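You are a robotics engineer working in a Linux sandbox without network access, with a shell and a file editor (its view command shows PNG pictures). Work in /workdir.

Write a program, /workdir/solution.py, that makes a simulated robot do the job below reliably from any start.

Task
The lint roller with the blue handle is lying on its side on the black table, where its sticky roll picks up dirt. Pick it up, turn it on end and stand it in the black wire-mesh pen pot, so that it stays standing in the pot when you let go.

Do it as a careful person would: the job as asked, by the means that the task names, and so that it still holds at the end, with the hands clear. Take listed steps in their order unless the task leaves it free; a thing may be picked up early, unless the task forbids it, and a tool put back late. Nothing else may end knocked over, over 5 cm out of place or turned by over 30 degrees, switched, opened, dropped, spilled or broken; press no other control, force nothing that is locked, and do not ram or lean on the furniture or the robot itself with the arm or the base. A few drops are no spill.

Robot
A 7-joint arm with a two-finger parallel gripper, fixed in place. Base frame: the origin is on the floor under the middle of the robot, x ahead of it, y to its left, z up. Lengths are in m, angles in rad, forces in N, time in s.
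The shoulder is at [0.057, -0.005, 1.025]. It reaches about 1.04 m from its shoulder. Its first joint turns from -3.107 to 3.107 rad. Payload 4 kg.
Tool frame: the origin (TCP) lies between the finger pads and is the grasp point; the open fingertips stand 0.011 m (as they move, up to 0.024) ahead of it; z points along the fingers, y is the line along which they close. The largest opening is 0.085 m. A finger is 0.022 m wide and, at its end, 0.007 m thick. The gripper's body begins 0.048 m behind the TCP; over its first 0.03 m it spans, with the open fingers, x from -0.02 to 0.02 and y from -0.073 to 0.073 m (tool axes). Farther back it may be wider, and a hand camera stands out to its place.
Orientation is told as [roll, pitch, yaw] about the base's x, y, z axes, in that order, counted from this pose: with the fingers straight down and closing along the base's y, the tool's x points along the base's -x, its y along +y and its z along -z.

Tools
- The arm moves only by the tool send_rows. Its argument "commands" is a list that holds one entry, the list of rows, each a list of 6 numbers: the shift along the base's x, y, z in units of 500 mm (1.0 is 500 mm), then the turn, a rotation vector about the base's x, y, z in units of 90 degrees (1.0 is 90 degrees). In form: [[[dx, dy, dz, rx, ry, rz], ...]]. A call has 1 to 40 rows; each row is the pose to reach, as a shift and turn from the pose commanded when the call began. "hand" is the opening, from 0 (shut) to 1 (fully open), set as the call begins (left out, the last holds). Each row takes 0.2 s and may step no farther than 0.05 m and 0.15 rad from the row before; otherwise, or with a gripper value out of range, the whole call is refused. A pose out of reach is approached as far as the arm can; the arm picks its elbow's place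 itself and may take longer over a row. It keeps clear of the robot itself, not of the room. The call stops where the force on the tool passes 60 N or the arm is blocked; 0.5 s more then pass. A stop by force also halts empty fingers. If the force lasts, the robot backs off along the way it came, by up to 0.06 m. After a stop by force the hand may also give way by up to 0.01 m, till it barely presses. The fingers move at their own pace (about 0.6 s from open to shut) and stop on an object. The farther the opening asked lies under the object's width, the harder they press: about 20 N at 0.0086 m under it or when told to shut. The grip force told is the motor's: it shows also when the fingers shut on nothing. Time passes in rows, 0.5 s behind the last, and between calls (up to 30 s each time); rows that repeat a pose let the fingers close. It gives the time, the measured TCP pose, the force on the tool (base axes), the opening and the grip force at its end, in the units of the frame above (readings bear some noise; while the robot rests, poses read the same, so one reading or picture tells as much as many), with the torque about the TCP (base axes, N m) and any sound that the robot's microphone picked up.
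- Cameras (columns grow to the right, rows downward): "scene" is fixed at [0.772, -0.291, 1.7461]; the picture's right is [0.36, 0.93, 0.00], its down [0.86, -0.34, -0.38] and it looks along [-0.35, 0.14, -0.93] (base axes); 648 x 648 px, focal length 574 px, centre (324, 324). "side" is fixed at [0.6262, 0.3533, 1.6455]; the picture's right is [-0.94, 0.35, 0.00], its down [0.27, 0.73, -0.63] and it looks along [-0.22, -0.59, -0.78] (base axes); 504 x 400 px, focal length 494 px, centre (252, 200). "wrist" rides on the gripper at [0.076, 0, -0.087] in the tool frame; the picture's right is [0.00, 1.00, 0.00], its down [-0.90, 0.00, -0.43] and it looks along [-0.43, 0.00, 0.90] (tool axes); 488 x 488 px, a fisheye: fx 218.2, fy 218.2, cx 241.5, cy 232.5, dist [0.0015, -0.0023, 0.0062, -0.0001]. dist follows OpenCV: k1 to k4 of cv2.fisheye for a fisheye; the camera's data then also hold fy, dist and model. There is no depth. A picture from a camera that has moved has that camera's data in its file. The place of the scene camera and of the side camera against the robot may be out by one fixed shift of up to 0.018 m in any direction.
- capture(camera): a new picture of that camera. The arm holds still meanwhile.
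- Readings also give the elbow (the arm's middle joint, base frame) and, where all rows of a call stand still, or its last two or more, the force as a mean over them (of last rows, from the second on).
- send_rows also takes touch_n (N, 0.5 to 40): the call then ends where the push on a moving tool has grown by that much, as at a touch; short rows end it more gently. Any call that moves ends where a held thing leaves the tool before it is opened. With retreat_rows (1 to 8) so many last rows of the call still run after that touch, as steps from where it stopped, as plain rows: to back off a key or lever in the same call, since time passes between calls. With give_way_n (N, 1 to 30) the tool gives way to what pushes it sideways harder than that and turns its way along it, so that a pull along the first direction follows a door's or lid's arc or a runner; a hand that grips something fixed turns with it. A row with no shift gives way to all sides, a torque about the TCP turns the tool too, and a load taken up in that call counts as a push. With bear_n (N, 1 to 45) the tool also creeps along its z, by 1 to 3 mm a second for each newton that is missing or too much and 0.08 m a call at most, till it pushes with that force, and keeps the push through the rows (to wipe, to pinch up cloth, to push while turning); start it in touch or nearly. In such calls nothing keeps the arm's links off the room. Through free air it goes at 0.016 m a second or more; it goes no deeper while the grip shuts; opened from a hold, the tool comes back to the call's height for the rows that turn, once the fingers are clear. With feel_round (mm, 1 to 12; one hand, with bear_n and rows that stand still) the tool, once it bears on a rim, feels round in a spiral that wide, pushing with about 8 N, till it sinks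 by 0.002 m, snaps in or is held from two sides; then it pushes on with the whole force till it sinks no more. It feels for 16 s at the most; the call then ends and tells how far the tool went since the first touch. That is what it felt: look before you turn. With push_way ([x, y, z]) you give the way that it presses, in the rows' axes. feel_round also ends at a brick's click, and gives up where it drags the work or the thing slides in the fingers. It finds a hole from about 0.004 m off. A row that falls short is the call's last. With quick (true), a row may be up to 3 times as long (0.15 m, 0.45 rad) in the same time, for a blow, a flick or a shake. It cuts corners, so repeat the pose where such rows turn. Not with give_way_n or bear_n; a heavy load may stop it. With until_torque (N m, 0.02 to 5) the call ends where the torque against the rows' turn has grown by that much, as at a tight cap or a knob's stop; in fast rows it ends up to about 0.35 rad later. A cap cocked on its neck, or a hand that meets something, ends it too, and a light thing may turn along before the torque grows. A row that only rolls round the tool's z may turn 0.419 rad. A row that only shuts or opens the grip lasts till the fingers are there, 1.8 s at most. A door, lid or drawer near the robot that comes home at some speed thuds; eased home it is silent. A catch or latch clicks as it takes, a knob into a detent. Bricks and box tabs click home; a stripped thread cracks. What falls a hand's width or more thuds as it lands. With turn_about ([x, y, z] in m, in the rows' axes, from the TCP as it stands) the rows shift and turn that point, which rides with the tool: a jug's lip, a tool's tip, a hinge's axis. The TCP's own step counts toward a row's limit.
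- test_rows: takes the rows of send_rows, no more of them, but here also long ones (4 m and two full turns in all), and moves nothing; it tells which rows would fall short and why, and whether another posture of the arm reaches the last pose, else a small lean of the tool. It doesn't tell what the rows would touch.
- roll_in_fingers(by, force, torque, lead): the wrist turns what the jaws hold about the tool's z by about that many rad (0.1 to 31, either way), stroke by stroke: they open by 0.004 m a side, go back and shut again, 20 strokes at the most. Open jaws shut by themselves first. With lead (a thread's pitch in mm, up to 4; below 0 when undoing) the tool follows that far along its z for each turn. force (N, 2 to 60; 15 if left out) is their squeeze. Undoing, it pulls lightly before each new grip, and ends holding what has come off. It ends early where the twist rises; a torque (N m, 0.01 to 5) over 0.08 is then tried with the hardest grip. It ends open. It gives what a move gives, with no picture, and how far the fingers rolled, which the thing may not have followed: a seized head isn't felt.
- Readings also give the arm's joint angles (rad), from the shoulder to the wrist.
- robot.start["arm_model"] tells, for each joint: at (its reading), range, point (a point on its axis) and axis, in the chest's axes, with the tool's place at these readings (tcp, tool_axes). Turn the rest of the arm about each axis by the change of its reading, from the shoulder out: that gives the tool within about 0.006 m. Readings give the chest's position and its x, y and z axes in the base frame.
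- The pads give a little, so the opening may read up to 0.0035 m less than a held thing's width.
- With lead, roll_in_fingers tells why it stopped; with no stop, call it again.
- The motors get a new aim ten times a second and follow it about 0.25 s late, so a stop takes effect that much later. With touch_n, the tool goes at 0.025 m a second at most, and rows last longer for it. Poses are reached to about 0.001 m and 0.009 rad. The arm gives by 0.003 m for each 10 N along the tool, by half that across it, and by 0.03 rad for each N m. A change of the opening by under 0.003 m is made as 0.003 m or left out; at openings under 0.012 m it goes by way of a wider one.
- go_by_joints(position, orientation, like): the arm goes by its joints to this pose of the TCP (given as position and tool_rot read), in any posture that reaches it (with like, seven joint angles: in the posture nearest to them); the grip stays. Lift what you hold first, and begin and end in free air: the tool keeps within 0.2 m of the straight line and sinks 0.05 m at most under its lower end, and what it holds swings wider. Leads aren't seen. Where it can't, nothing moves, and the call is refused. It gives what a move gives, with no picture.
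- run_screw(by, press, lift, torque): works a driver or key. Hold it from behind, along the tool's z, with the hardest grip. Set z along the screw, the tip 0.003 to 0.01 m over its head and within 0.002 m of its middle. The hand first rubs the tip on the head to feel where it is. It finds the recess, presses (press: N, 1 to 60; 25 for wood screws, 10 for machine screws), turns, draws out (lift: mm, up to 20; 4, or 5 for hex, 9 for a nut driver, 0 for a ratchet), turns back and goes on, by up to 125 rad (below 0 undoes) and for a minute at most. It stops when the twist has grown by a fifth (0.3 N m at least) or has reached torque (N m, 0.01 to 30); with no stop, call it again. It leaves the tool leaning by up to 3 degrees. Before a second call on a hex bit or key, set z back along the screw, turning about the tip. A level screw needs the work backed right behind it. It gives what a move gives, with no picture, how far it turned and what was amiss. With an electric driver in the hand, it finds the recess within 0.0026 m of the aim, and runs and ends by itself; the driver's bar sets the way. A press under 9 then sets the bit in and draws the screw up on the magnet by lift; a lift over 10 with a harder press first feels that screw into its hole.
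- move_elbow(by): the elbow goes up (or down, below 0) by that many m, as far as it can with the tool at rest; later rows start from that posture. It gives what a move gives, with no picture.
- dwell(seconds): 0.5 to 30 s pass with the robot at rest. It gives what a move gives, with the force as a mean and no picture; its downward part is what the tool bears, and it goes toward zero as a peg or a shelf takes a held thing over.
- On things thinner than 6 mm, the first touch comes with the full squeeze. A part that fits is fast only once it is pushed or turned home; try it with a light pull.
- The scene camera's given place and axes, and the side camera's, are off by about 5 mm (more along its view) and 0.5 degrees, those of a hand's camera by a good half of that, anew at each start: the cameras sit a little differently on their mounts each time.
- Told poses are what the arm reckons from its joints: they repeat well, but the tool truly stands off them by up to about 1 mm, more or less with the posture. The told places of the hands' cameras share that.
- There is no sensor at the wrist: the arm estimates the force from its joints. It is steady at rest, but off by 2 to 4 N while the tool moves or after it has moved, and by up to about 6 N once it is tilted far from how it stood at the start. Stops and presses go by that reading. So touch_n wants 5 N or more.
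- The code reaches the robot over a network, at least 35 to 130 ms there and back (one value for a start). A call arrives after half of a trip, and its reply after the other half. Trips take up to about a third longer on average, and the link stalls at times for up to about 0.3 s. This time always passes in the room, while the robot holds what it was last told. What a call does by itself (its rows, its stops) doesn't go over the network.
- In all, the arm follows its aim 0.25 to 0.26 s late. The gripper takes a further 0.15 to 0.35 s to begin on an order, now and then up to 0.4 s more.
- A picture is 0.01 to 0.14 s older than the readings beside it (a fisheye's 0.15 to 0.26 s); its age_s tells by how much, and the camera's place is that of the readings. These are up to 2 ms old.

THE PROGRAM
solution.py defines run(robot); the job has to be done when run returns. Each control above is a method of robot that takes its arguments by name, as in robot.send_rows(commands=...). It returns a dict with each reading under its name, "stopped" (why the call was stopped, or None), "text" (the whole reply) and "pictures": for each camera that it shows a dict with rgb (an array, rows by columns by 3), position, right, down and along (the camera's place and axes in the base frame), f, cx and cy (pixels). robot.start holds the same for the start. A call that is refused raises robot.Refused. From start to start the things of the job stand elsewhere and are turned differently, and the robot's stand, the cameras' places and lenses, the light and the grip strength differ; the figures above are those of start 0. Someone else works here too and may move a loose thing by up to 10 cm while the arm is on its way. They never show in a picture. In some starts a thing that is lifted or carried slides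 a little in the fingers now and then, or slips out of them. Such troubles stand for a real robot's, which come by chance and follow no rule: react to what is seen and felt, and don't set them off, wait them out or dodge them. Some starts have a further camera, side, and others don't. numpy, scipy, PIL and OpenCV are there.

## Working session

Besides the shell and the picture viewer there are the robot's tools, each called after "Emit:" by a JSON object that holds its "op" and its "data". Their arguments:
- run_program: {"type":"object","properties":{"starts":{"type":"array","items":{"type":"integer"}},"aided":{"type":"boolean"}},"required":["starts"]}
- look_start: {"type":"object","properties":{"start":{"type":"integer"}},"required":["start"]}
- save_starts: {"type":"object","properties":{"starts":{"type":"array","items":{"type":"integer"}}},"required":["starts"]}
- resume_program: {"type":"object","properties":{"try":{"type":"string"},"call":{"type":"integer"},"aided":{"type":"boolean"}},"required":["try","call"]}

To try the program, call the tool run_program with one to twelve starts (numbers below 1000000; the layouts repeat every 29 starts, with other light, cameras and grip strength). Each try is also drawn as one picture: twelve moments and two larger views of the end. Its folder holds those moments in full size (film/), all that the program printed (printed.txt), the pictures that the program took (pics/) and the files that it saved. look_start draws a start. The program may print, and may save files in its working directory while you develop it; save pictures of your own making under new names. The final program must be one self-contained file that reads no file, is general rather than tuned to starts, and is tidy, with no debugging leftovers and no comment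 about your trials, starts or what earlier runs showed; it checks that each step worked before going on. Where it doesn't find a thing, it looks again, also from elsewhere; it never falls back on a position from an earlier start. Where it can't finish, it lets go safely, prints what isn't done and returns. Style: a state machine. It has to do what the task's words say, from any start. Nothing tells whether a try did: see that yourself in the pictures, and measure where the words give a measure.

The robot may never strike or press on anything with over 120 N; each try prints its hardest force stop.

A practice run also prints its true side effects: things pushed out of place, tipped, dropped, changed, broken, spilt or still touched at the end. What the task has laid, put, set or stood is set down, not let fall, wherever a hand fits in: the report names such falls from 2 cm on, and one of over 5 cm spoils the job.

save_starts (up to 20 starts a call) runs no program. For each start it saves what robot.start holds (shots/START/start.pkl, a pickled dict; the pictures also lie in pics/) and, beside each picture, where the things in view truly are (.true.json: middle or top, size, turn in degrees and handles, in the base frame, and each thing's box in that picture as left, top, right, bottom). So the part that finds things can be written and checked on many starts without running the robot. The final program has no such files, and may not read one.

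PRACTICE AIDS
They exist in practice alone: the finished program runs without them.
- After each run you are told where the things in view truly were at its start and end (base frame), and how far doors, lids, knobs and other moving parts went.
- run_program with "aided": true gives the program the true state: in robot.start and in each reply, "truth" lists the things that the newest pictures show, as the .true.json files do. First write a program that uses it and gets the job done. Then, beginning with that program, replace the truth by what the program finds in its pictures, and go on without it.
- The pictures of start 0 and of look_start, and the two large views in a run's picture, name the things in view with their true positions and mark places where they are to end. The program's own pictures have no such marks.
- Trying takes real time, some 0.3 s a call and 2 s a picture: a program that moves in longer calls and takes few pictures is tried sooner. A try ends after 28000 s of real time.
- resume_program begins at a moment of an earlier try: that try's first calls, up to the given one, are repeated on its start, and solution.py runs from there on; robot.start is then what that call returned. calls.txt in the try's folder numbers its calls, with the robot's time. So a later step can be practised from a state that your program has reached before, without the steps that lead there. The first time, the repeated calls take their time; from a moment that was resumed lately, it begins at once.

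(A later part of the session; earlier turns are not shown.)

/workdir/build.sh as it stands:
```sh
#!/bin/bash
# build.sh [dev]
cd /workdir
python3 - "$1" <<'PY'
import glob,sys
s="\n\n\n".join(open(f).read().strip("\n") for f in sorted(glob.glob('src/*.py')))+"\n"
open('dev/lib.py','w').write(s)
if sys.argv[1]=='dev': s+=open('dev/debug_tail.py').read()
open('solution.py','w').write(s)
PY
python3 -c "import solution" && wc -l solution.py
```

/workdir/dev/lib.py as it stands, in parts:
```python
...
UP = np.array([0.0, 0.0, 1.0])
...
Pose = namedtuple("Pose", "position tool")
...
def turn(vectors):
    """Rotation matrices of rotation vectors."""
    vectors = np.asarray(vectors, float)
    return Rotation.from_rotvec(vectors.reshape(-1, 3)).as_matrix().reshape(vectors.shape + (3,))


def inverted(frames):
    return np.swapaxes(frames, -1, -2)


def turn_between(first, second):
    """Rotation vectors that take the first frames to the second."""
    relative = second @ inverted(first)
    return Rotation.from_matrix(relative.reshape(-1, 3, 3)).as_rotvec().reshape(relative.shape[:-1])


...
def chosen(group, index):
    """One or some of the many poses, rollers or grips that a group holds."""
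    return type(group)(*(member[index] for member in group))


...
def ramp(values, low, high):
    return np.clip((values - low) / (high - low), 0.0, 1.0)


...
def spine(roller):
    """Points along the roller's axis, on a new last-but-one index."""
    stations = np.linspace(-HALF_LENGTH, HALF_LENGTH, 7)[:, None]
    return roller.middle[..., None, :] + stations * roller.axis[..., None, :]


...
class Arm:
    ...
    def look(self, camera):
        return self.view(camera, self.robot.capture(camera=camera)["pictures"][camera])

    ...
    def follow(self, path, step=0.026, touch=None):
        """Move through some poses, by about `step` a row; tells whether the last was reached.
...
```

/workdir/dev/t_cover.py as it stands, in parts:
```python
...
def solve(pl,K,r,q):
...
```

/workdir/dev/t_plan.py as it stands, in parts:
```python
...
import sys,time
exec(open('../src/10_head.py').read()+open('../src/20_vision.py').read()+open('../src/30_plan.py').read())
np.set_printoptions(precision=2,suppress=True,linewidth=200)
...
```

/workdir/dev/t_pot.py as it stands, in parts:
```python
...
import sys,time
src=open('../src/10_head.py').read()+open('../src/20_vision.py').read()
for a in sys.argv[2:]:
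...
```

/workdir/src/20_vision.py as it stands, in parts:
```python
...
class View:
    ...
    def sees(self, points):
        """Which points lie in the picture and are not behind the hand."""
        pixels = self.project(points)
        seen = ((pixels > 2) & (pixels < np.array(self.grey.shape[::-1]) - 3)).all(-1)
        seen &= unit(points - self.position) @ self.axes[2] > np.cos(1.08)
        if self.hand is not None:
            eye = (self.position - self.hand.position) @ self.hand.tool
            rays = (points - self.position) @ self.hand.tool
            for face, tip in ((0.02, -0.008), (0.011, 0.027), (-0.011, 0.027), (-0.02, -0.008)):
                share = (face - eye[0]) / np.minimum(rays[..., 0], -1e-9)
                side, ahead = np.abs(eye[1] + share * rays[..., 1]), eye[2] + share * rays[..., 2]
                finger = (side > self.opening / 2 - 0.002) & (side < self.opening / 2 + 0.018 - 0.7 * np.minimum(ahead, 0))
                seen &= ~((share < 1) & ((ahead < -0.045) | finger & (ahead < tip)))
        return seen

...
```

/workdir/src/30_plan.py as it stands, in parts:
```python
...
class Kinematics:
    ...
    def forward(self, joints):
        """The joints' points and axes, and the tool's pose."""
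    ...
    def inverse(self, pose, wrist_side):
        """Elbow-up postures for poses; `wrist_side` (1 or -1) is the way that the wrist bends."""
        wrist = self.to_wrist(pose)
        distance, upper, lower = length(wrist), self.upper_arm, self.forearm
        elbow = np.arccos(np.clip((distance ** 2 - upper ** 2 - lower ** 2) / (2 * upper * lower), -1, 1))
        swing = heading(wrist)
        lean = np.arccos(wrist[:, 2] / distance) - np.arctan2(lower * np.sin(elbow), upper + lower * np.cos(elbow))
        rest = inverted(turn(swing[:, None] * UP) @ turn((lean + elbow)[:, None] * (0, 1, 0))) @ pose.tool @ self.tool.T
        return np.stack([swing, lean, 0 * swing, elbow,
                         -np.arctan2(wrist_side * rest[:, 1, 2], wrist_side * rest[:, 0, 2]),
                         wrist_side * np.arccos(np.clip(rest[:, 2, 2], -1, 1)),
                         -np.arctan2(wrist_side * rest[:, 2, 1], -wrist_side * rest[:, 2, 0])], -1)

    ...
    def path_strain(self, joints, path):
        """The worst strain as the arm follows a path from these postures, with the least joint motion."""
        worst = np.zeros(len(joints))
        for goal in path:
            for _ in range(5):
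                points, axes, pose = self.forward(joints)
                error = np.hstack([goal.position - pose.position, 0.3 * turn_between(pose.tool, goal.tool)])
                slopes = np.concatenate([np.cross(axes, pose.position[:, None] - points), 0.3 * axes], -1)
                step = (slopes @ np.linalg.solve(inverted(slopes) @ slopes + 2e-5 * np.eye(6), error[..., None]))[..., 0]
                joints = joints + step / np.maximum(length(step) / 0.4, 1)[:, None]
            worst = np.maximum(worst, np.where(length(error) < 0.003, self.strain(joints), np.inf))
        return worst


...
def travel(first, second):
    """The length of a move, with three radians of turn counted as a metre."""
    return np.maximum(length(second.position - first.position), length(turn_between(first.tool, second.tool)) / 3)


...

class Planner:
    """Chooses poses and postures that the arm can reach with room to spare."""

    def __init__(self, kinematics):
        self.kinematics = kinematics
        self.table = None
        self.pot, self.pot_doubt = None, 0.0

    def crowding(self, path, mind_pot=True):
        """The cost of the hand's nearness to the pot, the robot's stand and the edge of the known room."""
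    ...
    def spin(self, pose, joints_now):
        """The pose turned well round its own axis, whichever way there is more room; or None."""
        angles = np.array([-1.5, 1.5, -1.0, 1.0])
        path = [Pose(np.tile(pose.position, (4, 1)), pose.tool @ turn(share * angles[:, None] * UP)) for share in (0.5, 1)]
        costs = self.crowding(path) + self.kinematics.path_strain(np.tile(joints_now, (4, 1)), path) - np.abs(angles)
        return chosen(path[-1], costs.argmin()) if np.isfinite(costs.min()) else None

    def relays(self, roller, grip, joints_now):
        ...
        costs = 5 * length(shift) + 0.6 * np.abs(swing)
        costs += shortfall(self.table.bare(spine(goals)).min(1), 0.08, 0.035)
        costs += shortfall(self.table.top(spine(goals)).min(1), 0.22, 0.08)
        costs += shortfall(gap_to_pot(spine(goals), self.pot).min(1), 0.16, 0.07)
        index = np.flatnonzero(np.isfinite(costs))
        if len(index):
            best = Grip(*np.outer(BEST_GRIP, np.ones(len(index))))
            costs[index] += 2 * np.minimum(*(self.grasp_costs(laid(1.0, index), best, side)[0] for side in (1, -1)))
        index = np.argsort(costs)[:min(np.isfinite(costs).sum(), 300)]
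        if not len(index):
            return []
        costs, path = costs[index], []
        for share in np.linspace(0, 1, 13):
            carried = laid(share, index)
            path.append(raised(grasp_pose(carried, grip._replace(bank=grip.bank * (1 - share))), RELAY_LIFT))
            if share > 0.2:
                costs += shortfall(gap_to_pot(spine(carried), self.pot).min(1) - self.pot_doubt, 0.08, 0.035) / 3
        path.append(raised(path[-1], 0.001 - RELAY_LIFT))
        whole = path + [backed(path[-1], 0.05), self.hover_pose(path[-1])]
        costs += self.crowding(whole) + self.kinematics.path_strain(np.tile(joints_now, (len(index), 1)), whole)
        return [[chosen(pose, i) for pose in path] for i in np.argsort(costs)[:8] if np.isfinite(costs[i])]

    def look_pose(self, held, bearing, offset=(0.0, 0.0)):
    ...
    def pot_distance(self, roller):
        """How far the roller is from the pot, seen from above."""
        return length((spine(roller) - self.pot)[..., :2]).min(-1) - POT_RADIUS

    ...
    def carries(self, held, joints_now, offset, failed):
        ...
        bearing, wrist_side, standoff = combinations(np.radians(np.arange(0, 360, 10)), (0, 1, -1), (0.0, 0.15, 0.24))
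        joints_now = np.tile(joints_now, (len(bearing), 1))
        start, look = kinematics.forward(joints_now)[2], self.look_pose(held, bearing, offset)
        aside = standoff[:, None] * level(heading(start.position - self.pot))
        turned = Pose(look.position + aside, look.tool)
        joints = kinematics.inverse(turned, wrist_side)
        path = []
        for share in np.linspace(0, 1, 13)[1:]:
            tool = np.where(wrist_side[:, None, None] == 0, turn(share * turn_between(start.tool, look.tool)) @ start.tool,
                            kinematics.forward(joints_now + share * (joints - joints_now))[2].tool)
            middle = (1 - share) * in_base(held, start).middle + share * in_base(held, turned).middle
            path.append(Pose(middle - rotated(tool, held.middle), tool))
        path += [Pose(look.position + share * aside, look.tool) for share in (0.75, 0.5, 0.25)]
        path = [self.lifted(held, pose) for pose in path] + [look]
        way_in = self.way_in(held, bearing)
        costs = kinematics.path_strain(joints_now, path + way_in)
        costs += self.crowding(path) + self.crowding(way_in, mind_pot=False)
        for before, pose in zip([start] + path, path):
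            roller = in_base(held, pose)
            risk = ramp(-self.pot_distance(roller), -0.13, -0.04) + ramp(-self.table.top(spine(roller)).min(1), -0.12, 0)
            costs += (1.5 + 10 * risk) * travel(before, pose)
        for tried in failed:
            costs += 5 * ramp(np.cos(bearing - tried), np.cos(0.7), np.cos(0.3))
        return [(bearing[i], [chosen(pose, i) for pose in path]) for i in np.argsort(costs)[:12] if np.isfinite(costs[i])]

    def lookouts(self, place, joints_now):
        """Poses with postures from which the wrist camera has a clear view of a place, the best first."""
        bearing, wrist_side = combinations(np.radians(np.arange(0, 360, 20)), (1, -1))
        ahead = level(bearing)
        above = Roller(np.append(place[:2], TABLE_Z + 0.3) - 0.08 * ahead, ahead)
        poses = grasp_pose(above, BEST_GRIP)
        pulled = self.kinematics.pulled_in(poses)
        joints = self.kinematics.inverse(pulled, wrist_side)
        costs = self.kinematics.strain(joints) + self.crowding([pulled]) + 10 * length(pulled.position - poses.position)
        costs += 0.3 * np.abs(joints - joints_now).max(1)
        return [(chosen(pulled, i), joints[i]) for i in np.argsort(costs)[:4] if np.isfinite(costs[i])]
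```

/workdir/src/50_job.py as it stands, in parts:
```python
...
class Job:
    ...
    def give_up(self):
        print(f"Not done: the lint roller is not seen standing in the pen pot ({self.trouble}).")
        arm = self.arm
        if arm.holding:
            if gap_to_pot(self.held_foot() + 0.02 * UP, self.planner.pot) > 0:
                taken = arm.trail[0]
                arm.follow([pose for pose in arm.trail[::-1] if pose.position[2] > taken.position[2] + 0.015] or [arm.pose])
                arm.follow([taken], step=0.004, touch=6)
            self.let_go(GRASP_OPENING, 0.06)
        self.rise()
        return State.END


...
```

View /workdir/start0/pics/000_scene.png

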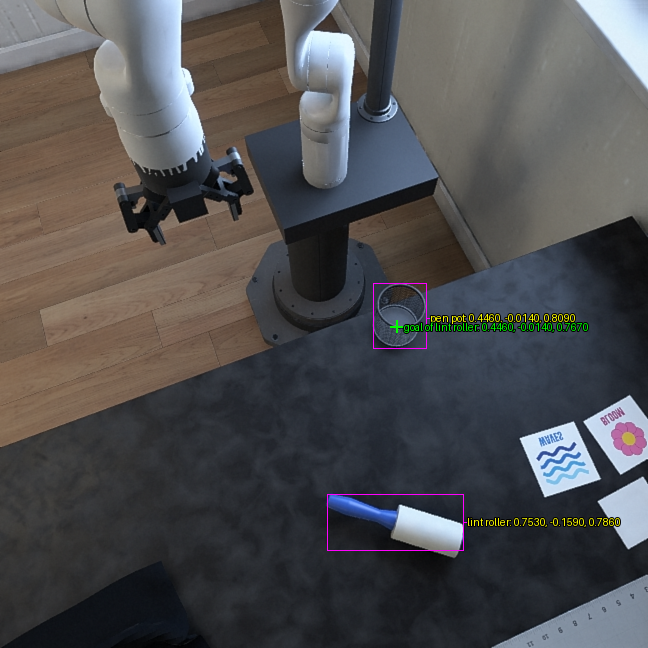

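```bash
cd /workdir; python3 - <<'E'
def rep(p,a,b):
    s=open(p).read(); assert s.count(a)==1,(p,a); open(p,'w').write(s.replace(a,b))
rep('src/20_vision.py','''                finger = (side > self.opening / 2 - 0.002) & (side < self.opening / 2 + 0.018 - 0.7 * np.minimum(ahead, 0))
''','''                past_pad = side - self.opening / 2
                finger = (past_pad > -0.002) & (past_pad < 0.018 - 0.7 * np.minimum(ahead, 0))
''')
rep('src/30_plan.py','''                step = (slopes @ np.linalg.solve(inverted(slopes) @ slopes + 2e-5 * np.eye(6), error[..., None]))[..., 0]
''','''                damped = inverted(slopes) @ slopes + 2e-5 * np.eye(6)
                step = (slopes @ np.linalg.solve(damped, error[..., None]))[..., 0]
''')
rep('src/30_plan.py','''        rest = inverted(turn(swing[:, None] * UP) @ turn((lean + elbow)[:, None] * (0, 1, 0))) @ pose.tool @ self.tool.T
''','''        forearm = turn(swing[:, None] * UP) @ turn((lean + elbow)[:, None] * (0, 1, 0))
        rest = inverted(forearm) @ pose.tool @ self.tool.T
''')
rep('src/30_plan.py','''        path = [Pose(np.tile(pose.position, (4, 1)), pose.tool @ turn(share * angles[:, None] * UP)) for share in (0.5, 1)]
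''','''        positions = np.tile(pose.position, (4, 1))
        path = [Pose(positions, pose.tool @ turn(share * angles[:, None] * UP)) for share in (0.5, 1)]
''')
rep('src/30_plan.py','''            tool = np.where(wrist_side[:, None, None] == 0, turn(share * turn_between(start.tool, look.tool)) @ start.tool,
                            kinematics.forward(joints_now + share * (joints - joints_now))[2].tool)
''','''            shortest = turn(share * turn_between(start.tool, look.tool)) @ start.tool
            by_joints = kinematics.forward(joints_now + share * (joints - joints_now))[2].tool
            tool = np.where(wrist_side[:, None, None] == 0, shortest, by_joints)
''')
rep('src/30_plan.py','''            risk = ramp(-self.pot_distance(roller), -0.13, -0.04) + ramp(-self.table.top(spine(roller)).min(1), -0.12, 0)
            costs += (1.5 + 10 * risk) * travel(before, pose)
''','''            near_pot = ramp(-self.pot_distance(roller), -0.13, -0.04)
            near_edge = ramp(-self.table.top(spine(roller)).min(1), -0.12, 0)
            costs += (1.5 + 10 * (near_pot + near_edge)) * travel(before, pose)
''')
rep('src/30_plan.py','''        return [(bearing[i], [chosen(pose, i) for pose in path]) for i in np.argsort(costs)[:12] if np.isfinite(costs[i])]
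''','''        return [(bearing[i], [chosen(pose, i) for pose in path]) for i in cheapest(costs, 12)]
''')
rep('src/30_plan.py','''        return [[chosen(pose, i) for pose in path] for i in np.argsort(costs)[:8] if np.isfinite(costs[i])]
''','''        return [[chosen(pose, i) for pose in path] for i in cheapest(costs, 8)]
''')
rep('src/30_plan.py','''        return [(chosen(pulled, i), joints[i]) for i in np.argsort(costs)[:4] if np.isfinite(costs[i])]
''','''        return [(chosen(pulled, i), joints[i]) for i in cheapest(costs, 4)]
''')
rep('src/30_plan.py','''        index = np.argsort(costs)[:min(np.isfinite(costs).sum(), 300)]
''','''        index = cheapest(costs, 300)
''')
rep('src/30_plan.py','''class Planner:
''','''def cheapest(costs, count):
    """The indices of up to `count` finite costs, the lowest first."""
    return np.argsort(costs)[:min(np.isfinite(costs).sum(), count)]


class Planner:
''')
rep('src/50_job.py','''                arm.follow([pose for pose in arm.trail[::-1] if pose.position[2] > taken.position[2] + 0.015] or [arm.pose])
''','''                way_back = [pose for pose in arm.trail[::-1] if pose.position[2] > taken.position[2] + 0.015]
                arm.follow(way_back or [arm.pose])
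''')
E
awk 'length>120{print FILENAME":"FNR": "length}' src/*.py; ./build.sh dev; rm -rf src_v3; cp -r src src_v3
```

```text
1434 solution.py
```

Emit:
{"op": "run_program", "data": {"starts": [228,229,230,231,232,233,234,235,236,237,238,239]}}

```text
start 228: the program ran to its end; ended at 98 s after 55 calls; force stops 0; side effects: none; picture: runs/014_start228/film.png
truly, at the start (base frame, m): lint roller middle [0.739, 0.043, 0.786], turned 97.0 degrees; pen pot middle [0.51, 0.135, 0.809], turned -152.0 degrees
truly, at the end (base frame, m): lint roller middle [0.509, 0.135, 0.872], turned -62.0 degrees; pen pot middle [0.51, 0.135, 0.809], turned -152.0 degrees; sticky roll middle [0.509, 0.135, 0.818], turned to 1.5 degrees (shut 0.0, open 360.0); wave transfer middle [0.764, 0.145, 0.76], its own corners [[0.72, 0.2, 0.76], [0.71, 0.1, 0.76], [0.809, 0.09, 0.76], [0.819, 0.189, 0.76]], 100% lying open
truly, parts that move: sticky roll turns from 0 (shut) to 360 (open) degrees: 0 at the start, 0 to 1.7 on the way, 1.5 at the end
Done: the lint roller stands in the pen pot.
surv appr insp insp appr insp take lift reco surv appr insp take lift carr alig alig lowe seat rele veri t 98.3

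start 229: the program ran to its end; ended at 64 s after 33 calls; force stops 0; side effects: none; picture: runs/014_start229/film.png
truly, at the start (base frame, m): lint roller middle [0.794, 0.065, 0.786], turned 3.0 degrees; pen pot middle [0.58, -0.113, 0.809], turned -15.0 degrees
truly, at the end (base frame, m): lint roller middle [0.58, -0.11, 0.872], turned 75.0 degrees; pen pot middle [0.58, -0.113, 0.809], turned -15.0 degrees; sticky roll middle [0.58, -0.11, 0.818], turned to -1.6 degrees (shut 0.0, open 360.0)
truly, parts that move: sticky roll turns from 0 (shut) to 360 (open) degrees: 0 at the start, -1.6 to 0 on the way, -1.6 at the end
Done: the lint roller stands in the pen pot.
surv appr insp insp take lift carr alig lowe seat rele veri t 64.3

start 230: the program ran to its end; ended at 100 s after 57 calls; force stops 0; side effects: none; picture: runs/014_start230/film.png
truly, at the start (base frame, m): lint roller middle [0.74, -0.182, 0.786], turned -89.0 degrees; pen pot middle [0.639, -0.092, 0.809], turned -167.0 degrees
truly, at the end (base frame, m): lint roller middle [0.638, -0.092, 0.872], turned 32.0 degrees; pen pot middle [0.639, -0.092, 0.809], turned -167.0 degrees; sticky roll middle [0.638, -0.092, 0.818], turned to 0.2 degrees (shut 0.0, open 360.0)
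truly, parts that move: sticky roll turns from 0 (shut) to 360 (open) degrees: 0 at the start, -0.7 to 1.8 on the way, 0.2 at the end
Done: the lint roller stands in the pen pot.
surv appr sear surv appr insp insp take rela appr insp take lift carr alig alig lowe seat rele veri t 100.3

start 231: the program ran to its end; ended at 103 s after 55 calls; force stops 0; side effects: none; picture: runs/014_start231/film.png
truly, at the start (base frame, m): lint roller middle [0.796, -0.184, 0.786], turned 136.0 degrees; pen pot middle [0.55, -0.031, 0.809], turned 133.0 degrees
truly, at the end (base frame, m): lint roller middle [0.548, -0.033, 0.872], turned -114.0 degrees; pen pot middle [0.55, -0.031, 0.809], turned 133.0 degrees; sticky roll middle [0.548, -0.033, 0.818], turned to -129.2 degrees (shut 0.0, open 360.0); wave transfer middle [0.815, 0.145, 0.76], its own corners [[0.77, 0.199, 0.76], [0.761, 0.099, 0.76], [0.86, 0.091, 0.76], [0.869, 0.19, 0.76]], 100% lying open; flower transfer middle [0.82, 0.27, 0.76], its own corners [[0.765, 0.314, 0.76], [0.776, 0.215, 0.76], [0.875, 0.225, 0.76], [0.865, 0.325, 0.76]], 100% lying open
truly, parts that move: sticky roll turns from 0 (shut) to 360 (open) degrees: 0 at the start, -129.2 to 0 on the way, -129.2 at the end
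Done: the lint roller stands in the pen pot.
surv appr insp insp appr insp take rela appr insp take lift carr alig alig lowe seat rele veri t 102.7

start 232: the program ran to its end; ended at 64 s after 36 calls; force stops 0; side effects: none; picture: runs/014_start232/film.png
truly, at the start (base frame, m): lint roller middle [0.753, -0.159, 0.786], turned 52.0 degrees; pen pot middle [0.446, -0.014, 0.809], turned -127.0 degrees
truly, at the end (base frame, m): lint roller middle [0.445, -0.016, 0.872], turned 77.0 degrees; pen pot middle [0.446, -0.014, 0.809], turned -127.0 degrees; sticky roll middle [0.445, -0.016, 0.818], turned to -1.7 degrees (shut 0.0, open 360.0); wave transfer middle [0.765, 0.145, 0.76], its own corners [[0.72, 0.199, 0.76], [0.711, 0.1, 0.76], [0.81, 0.091, 0.76], [0.819, 0.19, 0.76]], 100% lying open
truly, parts that move: sticky roll turns from 0 (shut) to 360 (open) degrees: 0 at the start, -1.7 to 0 on the way, -1.7 at the end
Done: the lint roller stands in the pen pot.
surv appr insp insp appr insp take lift carr alig alig lowe seat rele veri t 63.6

start 233: the program ran to its end; ended at 56 s after 32 calls; force stops 0; side effects: none; picture: runs/014_start233/film.png
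truly, at the start (base frame, m): lint roller middle [-0.041, -0.753, 0.786], turned -167.0 degrees; pen pot middle [0.201, -0.471, 0.809], turned -50.0 degrees
truly, at the end (base frame, m): lint roller middle [0.202, -0.47, 0.872], turned 54.0 degrees; pen pot middle [0.201, -0.471, 0.809], turned -50.0 degrees; sticky roll middle [0.202, -0.47, 0.818], turned to 0.4 degrees (shut 0.0, open 360.0); wave transfer middle [0.195, -0.615, 0.76], its own corners [[0.249, -0.57, 0.76], [0.15, -0.561, 0.76], [0.141, -0.66, 0.76], [0.24, -0.669, 0.76]], 100% lying open; flower transfer middle [0.32, -0.62, 0.76], its own corners [[0.364, -0.565, 0.76], [0.265, -0.576, 0.76], [0.276, -0.675, 0.76], [0.375, -0.664, 0.76]], 100% lying open; blank fabric patch middle [0.265, -0.735, 0.761], its own corners [[0.307, -0.692, 0.761], [0.217, -0.698, 0.761], [0.223, -0.778, 0.761], [0.313, -0.772, 0.761]], 100% lying open
truly, parts that move: sticky roll turns from 0 (shut) to 360 (open) degrees: 0.1 at the start, -0.4 to 0.4 on the way, 0.4 at the end
Done: the lint roller stands in the pen pot.
surv appr insp insp take lift carr alig lowe seat rele veri t 55.6

start 234: the program ran to its end; ended at 90 s after 57 calls; force stops 0; side effects: none; picture: runs/014_start234/film.png
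truly, at the start (base frame, m): lint roller middle [0.796, -0.168, 0.786], turned 126.0 degrees; pen pot middle [0.614, 0.098, 0.809], turned -71.0 degrees
truly, at the end (base frame, m): lint roller middle [0.612, 0.098, 0.872], turned 116.0 degrees; pen pot middle [0.614, 0.098, 0.809], turned -71.0 degrees; sticky roll middle [0.612, 0.098, 0.818], turned to -2.2 degrees (shut 0.0, open 360.0); wave transfer middle [0.765, 0.145, 0.76], its own corners [[0.72, 0.199, 0.76], [0.711, 0.099, 0.76], [0.81, 0.091, 0.76], [0.819, 0.19, 0.76]], 100% lying open; flower transfer middle [0.77, 0.27, 0.76], its own corners [[0.715, 0.314, 0.76], [0.726, 0.215, 0.76], [0.825, 0.225, 0.76], [0.815, 0.325, 0.76]], 100% lying open; blank fabric patch middle [0.885, 0.215, 0.761], its own corners [[0.842, 0.257, 0.761], [0.848, 0.167, 0.761], [0.928, 0.173, 0.761], [0.922, 0.262, 0.761]], 100% lying open
truly, parts that move: sticky roll turns from 0 (shut) to 360 (open) degrees: 0 at the start, -3.3 to 0 on the way, -2.2 at the end
Done: the lint roller stands in the pen pot.
surv appr insp insp appr insp take rela appr insp take lift carr alig alig lowe seat rele veri t 90.2

start 235: the program ran to its end; ended at 60 s after 39 calls; force stops 0; side effects: none; picture: runs/014_start235/film.png
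truly, at the start (base frame, m): lint roller middle [0.718, 0.111, 0.786], turned 116.0 degrees; pen pot middle [0.299, 0.227, 0.809], turned -106.0 degrees
truly, at the end (base frame, m): lint roller middle [0.299, 0.228, 0.872], turned 99.0 degrees; pen pot middle [0.299, 0.227, 0.809], turned -106.0 degrees; sticky roll middle [0.299, 0.228, 0.818], turned to -3.5 degrees (shut 0.0, open 360.0); wave transfer middle [0.565, 0.345, 0.76], its own corners [[0.52, 0.399, 0.76], [0.511, 0.299, 0.76], [0.611, 0.291, 0.76], [0.619, 0.39, 0.76]], 100% lying open
truly, parts that move: sticky roll turns from 0 (shut) to 360 (open) degrees: 0 at the start, -3.8 to 0 on the way, -3.5 at the end
Done: the lint roller stands in the pen pot.
surv appr insp insp appr insp take lift carr alig alig lowe seat rele veri t 59.9

start 236: the program ran to its end; ended at 61 s after 38 calls; force stops 0; side effects: none; picture: runs/014_start236/film.png
truly, at the start (base frame, m): lint roller middle [0.82, 0.087, 0.786], turned 104.0 degrees; pen pot middle [0.639, -0.111, 0.809], turned 13.0 degrees
truly, at the end (base frame, m): lint roller middle [0.638, -0.11, 0.872], turned 117.0 degrees; pen pot middle [0.639, -0.111, 0.809], turned 13.0 degrees; sticky roll middle [0.638, -0.11, 0.818], turned to -4.9 degrees (shut 0.0, open 360.0); wave transfer middle [0.765, 0.145, 0.76], its own corners [[0.72, 0.199, 0.76], [0.711, 0.099, 0.76], [0.81, 0.091, 0.76], [0.819, 0.19, 0.76]], 100% lying open
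truly, parts that move: sticky roll turns from 0 (shut) to 360 (open) degrees: 0 at the start, -4.9 to 0 on the way, -4.9 at the end
Done: the lint roller stands in the pen pot.
surv appr insp insp appr insp take lift carr alig alig lowe seat rele veri t 60.6

start 237: the program ran to its end; ended at 121 s after 74 calls; force stops 0; side effects: none; picture: runs/014_start237/film.png
truly, at the start (base frame, m): lint roller middle [0.894, 0.125, 0.786], turned -137.0 degrees; pen pot middle [0.641, -0.075, 0.809], turned -109.0 degrees
truly, at the end (base frame, m): lint roller middle [0.641, -0.073, 0.872], turned -14.0 degrees; pen pot middle [0.641, -0.075, 0.809], turned -109.0 degrees; sticky roll middle [0.641, -0.073, 0.818], turned to 329.3 degrees (shut 0.0, open 360.0)
truly, parts that move: sticky roll turns from 0 (shut) to 360 (open) degrees: 0 at the start, 0 to 357.1 on the way, 329.3 at the end
Done: the lint roller stands in the pen pot.
surv appr insp insp take rela appr insp take lift carr reco surv appr insp take lift carr alig alig lowe seat rele veri t 120.6

start 238: the program ran to its end; ended at 70 s after 33 calls; force stops 0; side effects: none; picture: runs/014_start238/film.png
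truly, at the start (base frame, m): lint roller middle [0.765, 0.021, 0.786], turned 74.0 degrees; pen pot middle [0.592, -0.138, 0.809], turned 115.0 degrees
truly, at the end (base frame, m): lint roller middle [0.59, -0.138, 0.872], turned -77.0 degrees; pen pot middle [0.592, -0.138, 0.809], turned 115.0 degrees; sticky roll middle [0.59, -0.138, 0.818], turned to -1.6 degrees (shut 0.0, open 360.0); wave transfer middle [0.715, 0.145, 0.76], its own corners [[0.67, 0.199, 0.76], [0.661, 0.099, 0.76], [0.76, 0.091, 0.76], [0.769, 0.19, 0.76]], 100% lying open
truly, parts that move: sticky roll turns from 0 (shut) to 360 (open) degrees: 0 at the start, -1.6 to 0 on the way, -1.6 at the end
Done: the lint roller stands in the pen pot.
surv appr insp insp take lift carr alig lowe seat rele veri t 70.0

start 239: the program ran to its end; ended at 94 s after 52 calls; force stops 0; side effects: none; picture: runs/014_start239/film.png
truly, at the start (base frame, m): lint roller middle [0.865, -0.084, 0.786], turned 91.0 degrees; pen pot middle [0.475, -0.084, 0.809], turned -131.0 degrees
truly, at the end (base frame, m): lint roller middle [0.474, -0.087, 0.872], turned 75.0 degrees; pen pot middle [0.475, -0.084, 0.809], turned -131.0 degrees; sticky roll middle [0.474, -0.087, 0.818], turned to -5.1 degrees (shut 0.0, open 360.0); wave transfer middle [0.765, 0.145, 0.76], its own corners [[0.72, 0.199, 0.76], [0.711, 0.099, 0.76], [0.81, 0.091, 0.76], [0.819, 0.19, 0.76]], 100% lying open
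truly, parts that move: sticky roll turns from 0 (shut) to 360 (open) degrees: 0 at the start, -5.1 to 0 on the way, -5.1 at the end
Done: the lint roller stands in the pen pot.
surv appr insp insp take rela appr insp take lift carr alig alig lowe seat rele veri t 93.8
```

```bash
cd /workdir; cut -c1-210 runs/014_start230/trace.txt | head -48; echo ======; cut -c1-210 runs/014_start231/trace.txt | sed -n '/^TAKE/,/^LIFT/p' | head -50
```

```text
SURVEY 
      find_resting_roller scene [ 0.736 -0.17   0.786] [ 0.028 -1.     0.   ]
      find_pot scene ok score 0.88 at [ 0.633 -0.079]
      find_pot wrist ok score 0.58 at [ 0.647 -0.095]
      find_resting_roller wrist None
APPROACH 
SEARCH 
   #1 go_by_joints  {} t 7.8 p [ 0.591 -0.192  1.064] F [2.0, -0.5, -0.6] w 0.0852 0.0 q [-0.67  0.64 -0.    1.08 -0.6   1.53  1.76]  
SURVEY 
      find_resting_roller scene [ 0.736 -0.17   0.786] [ 0.028 -1.     0.   ]
      find_pot scene ok score 0.88 at [ 0.633 -0.079]
      find_pot wrist ok score 0.75 at [ 0.635 -0.093]
      find_resting_roller wrist [ 0.736 -0.184  0.786] [ 0.039 -0.999  0.   ]
APPROACH 
   #5 go_by_joints  {} t 11.4 p [ 0.707 -0.176  0.977] F [-0.1, -0.9, -0.3] w 0.0852 0.1 q [-0.39  1.04  0.02  0.41 -0.3   1.72  1.98]  
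INSPECT 
      find_resting_roller wrist [ 0.74  -0.185  0.786] [ 0.032 -0.999  0.   ]
   #8 send_rows 22 {} t 16.7 p [ 0.707 -0.176  0.977] F [0.9, -0.2, 0.0] w 0.0852 0.0 q [-0.36  1.03  0.18  0.43 -0.42  1.72  0.52]  
      mount_error [ 6.3  0.8 -3.8]
      find_pot wrist ok score 0.72 at [ 0.632 -0.088]
   #10 send_rows 22 {} t 21.9 p [ 0.707 -0.177  0.977] F [1.6, -1.2, -0.8] w 0.0852 0.1 q [-0.39  1.04 -0.02  0.41 -0.26  1.72  1.98]  
INSPECT 
      find_resting_roller wrist [ 0.741 -0.181  0.786] [ 0.032 -0.999  0.   ]
      find_pot wrist ok score 0.80 at [ 0.637 -0.09 ]
TAKE lean -15 bank 5 face -1 pot 0
   #12 send_rows 5 {'hand': 0.49411764705882355} t 24.1 p [ 0.707 -0.177  0.977] F [1.6, -1.2, -0.8] w 0.0416 0.0 q [-0.39  1.04 -0.02  0.41 -0.26  1.72  1.97]  
   #13 send_rows 8 {} t 26.3 p [ 0.736 -0.167  0.834] F [0.7, -0.8, -0.6] w 0.0416 0.0 q [-0.37  1.18 -0.03  0.58 -0.25  1.42  2.02]  
      find_resting_roller wrist [ 0.741 -0.181  0.786] [ 0.029 -1.     0.   ]
      find_pot wrist ok score 0.30 at [ 0.635 -0.089]
   #15 send_rows 11 {'touch_n': 8} t 29.4 p [ 0.74  -0.156  0.792] F [0.6, -0.5, -0.1] w 0.0416 0.1 q [-0.36  1.21 -0.04  0.63 -0.25  1.32  2.02]  
   #16 send_rows 5 {'hand': 0.0} t 31.4 p [ 0.74  -0.156  0.792] F [0.8, -0.7, -0.3] w 0.022 37.8 q [-0.36  1.21 -0.04  0.63 -0.25  1.32  2.02]  
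      find_held_roller station -25.0 lean -166.0 side -0.1 off 7.4
RELAY 
   #19 send_rows 14 {} t 35.6 p [ 0.66  -0.355  0.807] F [0.6, -0.2, -1.6] w 0.022 37.3 q [-0.64  1.23  0.03  0.52 -0.28  1.44  1.77]  
   #20 send_rows 8 {'touch_n': 6} t 37.8 p [ 0.661 -0.355  0.792] F [0.0, -0.8, 3.5] w 0.022 38.0 q [-0.64  1.25  0.03  0.54 -0.28  1.4   1.78]  
   #21 send_rows 5 {'hand': 0.49411764705882355} t 39.9 p [ 0.66  -0.355  0.79 ] F [0.4, -1.4, 0.6] w 0.0424 0.0 q [-0.64  1.25  0.02  0.55 -0.29  1.4   1.78]  
   #22 send_rows 7 {} t 41.9 p [ 0.654 -0.367  0.839] F [0.8, -0.2, -0.7] w 0.0424 0.0 q [-0.66  1.22  0.02  0.46 -0.28  1.52  1.77]  
   #23 send_rows 10 {} t 44.5 p [ 0.597 -0.353  1.026] F [1.1, -1.0, -1.3] w 0.0424 0.0 q [-0.7   0.96  0.06  0.41 -0.31  1.82  1.74]  
      find_resting_roller wrist [ 0.65  -0.378  0.786] [-0.468 -0.884  0.   ]
APPROACH 
   #25 go_by_joints  {} t 55.9 p [ 0.679 -0.293  0.963] F [-2.3, 0.6, -0.9] w 0.0424 0.0 q [-0.18  1.13  0.03  0.41  0.58  1.7  -1.84]  
INSPECT 
      find_resting_roller wrist [ 0.651 -0.378  0.786] [-0.471 -0.882  0.   ]
      find_pot wrist None score 0.13 at [ 0.583 -0.238]
      find_pot scene None score 0.18 at [ 0.689 -0.22 ]
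      find_pot side ok score 0.44 at [ 0.631 -0.075]
TAKE lean 35 bank 5 face 1 pot 1
   #30 send_rows 5 {'hand': 0.49411764705882355} t 58.1 p [ 0.679 -0.293  0.963] F [-2.3, 0.6, -1.0] w 0.0424 0.0 q [-0.18  1.13  0.03  0.41  0.58  1.7  -1.84]  
======
TAKE lean -15 bank -5 face -1 pot 0
   #13 send_rows 5 {'hand': 0.49411764705882355} t 23.4 p [ 0.788 -0.19   0.978] F [0.1, -0.8, -0.9] w 0.042 0.1 q [-0.23  1.02 -0.    0.46  0.06  1.4  -0.54]  
   #14 send_rows 8 {} t 25.8 p [ 0.802 -0.197  0.834] F [0.4, 0.1, -0.8] w 0.042 0.2 q [-0.24  1.13  0.    0.68  0.06  1.07 -0.56]  
      find_resting_roller wrist [ 0.795 -0.184  0.786] [-0.723  0.691  0.   ]
      find_pot wrist None score 0.00 at [ 0.384 -0.18 ]
      find_pot scene ok score 0.87 at [ 0.55  -0.047]
   #17 send_rows 11 {'touch_n': 8} t 29.1 p [ 0.813 -0.202  0.79 ] F [-0.3, 0.0, -0.2] w 0.042 0.0 q [-0.24  1.22  0.01  0.62  0.06  1.04 -0.56]  
   #18 send_rows 5 {'hand': 0.0} t 31.1 p [ 0.814 -0.203  0.791] F [-0.6, 0.0, -0.4] w 0.022 27.6 q [-0.24  1.22  0.01  0.62  0.06  1.04 -0.56]  
      find_held_roller station -26.5 lean -166.0 side 0.4 off 5.4
RELAY 
   #21 send_rows 25 {} t 37.5 p [ 0.615 -0.282  0.809] F [-0.1, 0.0, -0.1] w 0.02 27.6 q [-0.17  1.01  0.41  1.08 -0.09  1.12 -1.64]  
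   #22 send_rows 9 {'touch_n': 6} t 39.3 p [ 0.614 -0.283  0.805] F [-1.0, -1.1, -0.4] w 0.02 26.6 q [-0.16  1.02  0.41  1.08 -0.09  1.11 -1.64] stopped in row 6: the force on the tool changed by as much as was
   #23 send_rows 5 {'hand': 0.49411764705882355} t 41.3 p [ 0.614 -0.282  0.805] F [-0.6, -0.8, -1.2] w 0.042 0.1 q [-0.16  1.01  0.41  1.09 -0.09  1.11 -1.64]  
   #24 send_rows 7 {} t 43.3 p [ 0.621 -0.27   0.853] F [0.5, -0.3, -2.3] w 0.042 0.1 q [-0.14  0.96  0.42  1.03 -0.08  1.22 -1.65]  
   #25 send_rows 10 {} t 45.9 p [ 0.633 -0.248  1.04 ] F [0.3, 0.0, -1.0] w 0.042 0.1 q [-0.17  0.89  0.44  0.55 -0.08  1.76 -1.63]  
      find_resting_roller wrist [ 0.628 -0.252  0.786] [0.476 0.879 0.   ]
APPROACH 
   #27 go_by_joints  {} t 57.4 p [ 0.586 -0.331  0.962] F [-1.3, 0.9, -0.5] w 0.042 0.0 q [-0.84  0.97 -0.    0.75 -0.57  1.64  1.93]  
INSPECT 
      find_resting_roller wrist [ 0.628 -0.252  0.786] [0.473 0.881 0.   ]
      find_pot wrist ok score 0.63 at [ 0.545 -0.025]
TAKE lean 35 bank 0 face 1 pot 1
   #30 send_rows 5 {'hand': 0.49411764705882355} t 59.4 p [ 0.586 -0.331  0.962] F [-1.1, 0.8, -0.6] w 0.042 0.1 q [-0.84  0.97 -0.    0.75 -0.57  1.64  1.93]  
   #31 send_rows 8 {} t 61.6 p [ 0.6   -0.303  0.825] F [-1.7, -0.2, -0.1] w 0.042 0.0 q [-0.81  1.07 -0.04  0.99 -0.57  1.32  2.08]  
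      find_resting_roller wrist [ 0.627 -0.253  0.786] [0.473 0.881 0.   ]
      find_pot wrist ok score 0.28 at [ 0.544 -0.018]
   #33 send_rows 11 {'touch_n': 8} t 64.6 p [ 0.613 -0.28   0.79 ] F [0.8, -0.7, -1.1] w 0.042 0.1 q [-0.76  1.11 -0.02  1.04 -0.61  1.24  2.11]  
   #34 send_rows 5 {'hand': 0.0} t 67.0 p [ 0.613 -0.281  0.79 ] F [0.9, -0.4, -1.0] w 0.022 26.5 q [-0.76  1.11 -0.02  1.04 -0.61  1.24  2.11]  
      find_held_roller station -32.4 lean 34.8 side -0.1 off -4.0
LIFT 
```

View /workdir/runs/014_start230/film.png

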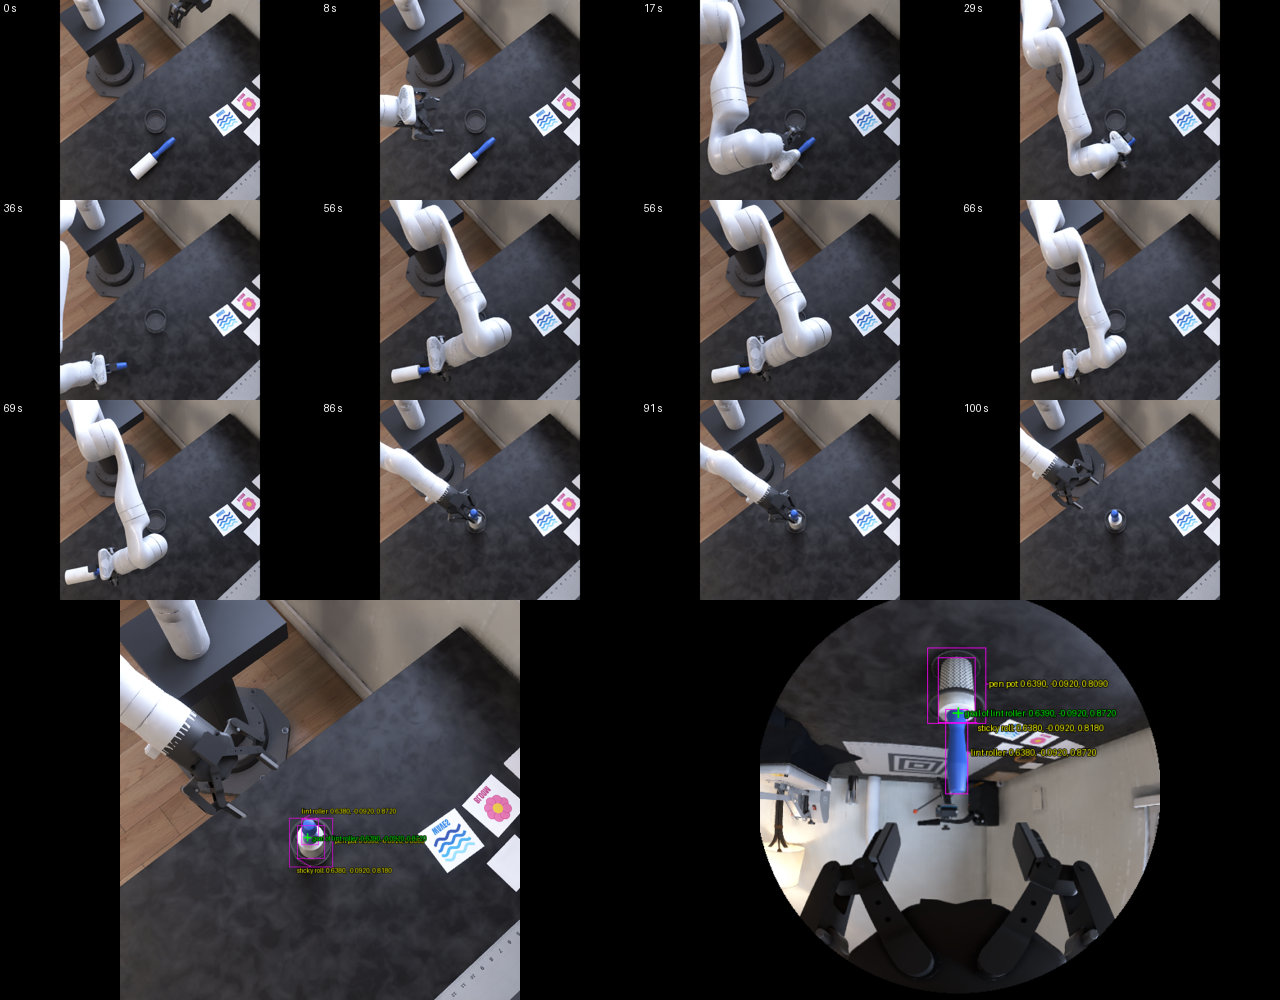

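```bash
cd /workdir; sed -n 15,26p runs/014_start231/calls.txt | cut -c1-150; cat > solution.py <<'E'
def run(robot):
    print(robot.start['position'], robot.start['grip_width'], robot.start['ft_force'])
    for c in ('wrist','scene'):
        r=robot.capture(camera=c)
        print([t for t in r['truth'] if 'roll' in t['name']])
    for i in range(5):
        r=robot.send_rows(commands=[[[0,0,-0.002*k,0,0,0] for k in (1,2,3)]])
        print(r['position'], r['grip_width'], r['ft_force'])
    r=robot.capture(camera='wrist')
    print([t for t in r['truth'] if 'roll' in t['name']])
E
```

```text
15 25.9 s capture
16 26.2 s capture
17 29.1 s send_rows
18 31.1 s send_rows
19 31.2 s capture
20 31.9 s test_rows
21 37.5 s send_rows
22 39.3 s send_rows
23 41.3 s send_rows
24 43.3 s send_rows
25 45.9 s send_rows
26 46.0 s capture
```

Emit:
{"op": "resume_program", "data": {"try": "014_start231", "call": 21, "aided": true}}

```text
start 231: the program ran to its end; ended at 44 s after 8 calls; force stops 0; side effects: lint roller is still touched; picture: runs/015_start231/film.png
truly, at the start (base frame, m): lint roller middle [0.796, -0.184, 0.786], turned 136.0 degrees; pen pot middle [0.55, -0.031, 0.809], turned 133.0 degrees
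truly, at the end (base frame, m): lint roller middle [0.631, -0.258, 0.785], turned 61.0 degrees; pen pot middle [0.55, -0.031, 0.809], turned 133.0 degrees; sticky roll middle [0.657, -0.212, 0.792], turned to -120.9 degrees (shut 0.0, open 360.0)
truly, parts that move: sticky roll turns from 0 (shut) to 360 (open) degrees: 0 at the start, -128 to 0 on the way, -120.9 at the end
[0.6149, -0.2816, 0.809] 0.02 [-0.1, 0.0, -0.1]
[{'name': 'lint roller', 'centre': [0.63, -0.255, 0.786], 'size': [0.216, 0.029, 0.029], 'yaw': 61.0, 'tilt': 26, 'foot_top_z': [0.763, 0.808], 'handles': [[0.603, -0.305, 0.784]]}, {'name': 'sticky roll', 'centre': [0.655, -0.208, 0.787], 'moves': 'turns', 'axis': [0.48, 0.88, 0.03], 'pivot': [0.655, -0.208, 0.787], 'now': -127.4, 'shut_open': [0.0, 360.0]}]
[{'name': 'lint roller', 'centre': [0.63, -0.255, 0.786], 'size': [0.216, 0.029, 0.029], 'yaw': 61.0, 'tilt': 26, 'foot_top_z': [0.762, 0.809], 'handles': [[0.603, -0.305, 0.784]]}, {'name': 'sticky roll', 'centre': [0.655, -0.208, 0.787], 'moves': 'turns', 'axis': [0.48, 0.88, 0.03], 'pivot': [0.655, -0.208, 0.787], 'now': -127.5, 'shut_open': [0.0, 360.0]}]
[0.615, -0.2826, 0.8077] 0.02 [-0.5, -0.7, 1.9]
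[0.6137, -0.2836, 0.8047] 0.02 [-1.4, -1.9, 3.2]
[0.6142, -0.2839, 0.8047] 0.02 [-2.3, -1.9, 6.7]
[0.6151, -0.2842, 0.8047] 0.02 [-1.6, -0.8, 10.4]
[0.616, -0.2843, 0.8047] 0.02 [-2.3, -1.3, 14.1]
[{'name': 'lint roller', 'centre': [0.631, -0.258, 0.785], 'size': [0.216, 0.029, 0.029], 'yaw': 61.0, 'tilt': 26, 'foot_top_z': [0.75, 0.819], 'handles': [[0.604, -0.307, 0.777]]}, {'name': 'sticky roll', 'centre': [0.657, -0.212, 0.792], 'moves': 'turns', 'axis': [0.48, 0.87, 0.14], 'pivot': [0.657, -0.212, 0.792], 'now': -121.0, 'shut_open': [0.0, 360.0]}]
```

```bash
cd /workdir; ./build.sh dev
```

```text
1434 solution.py
```

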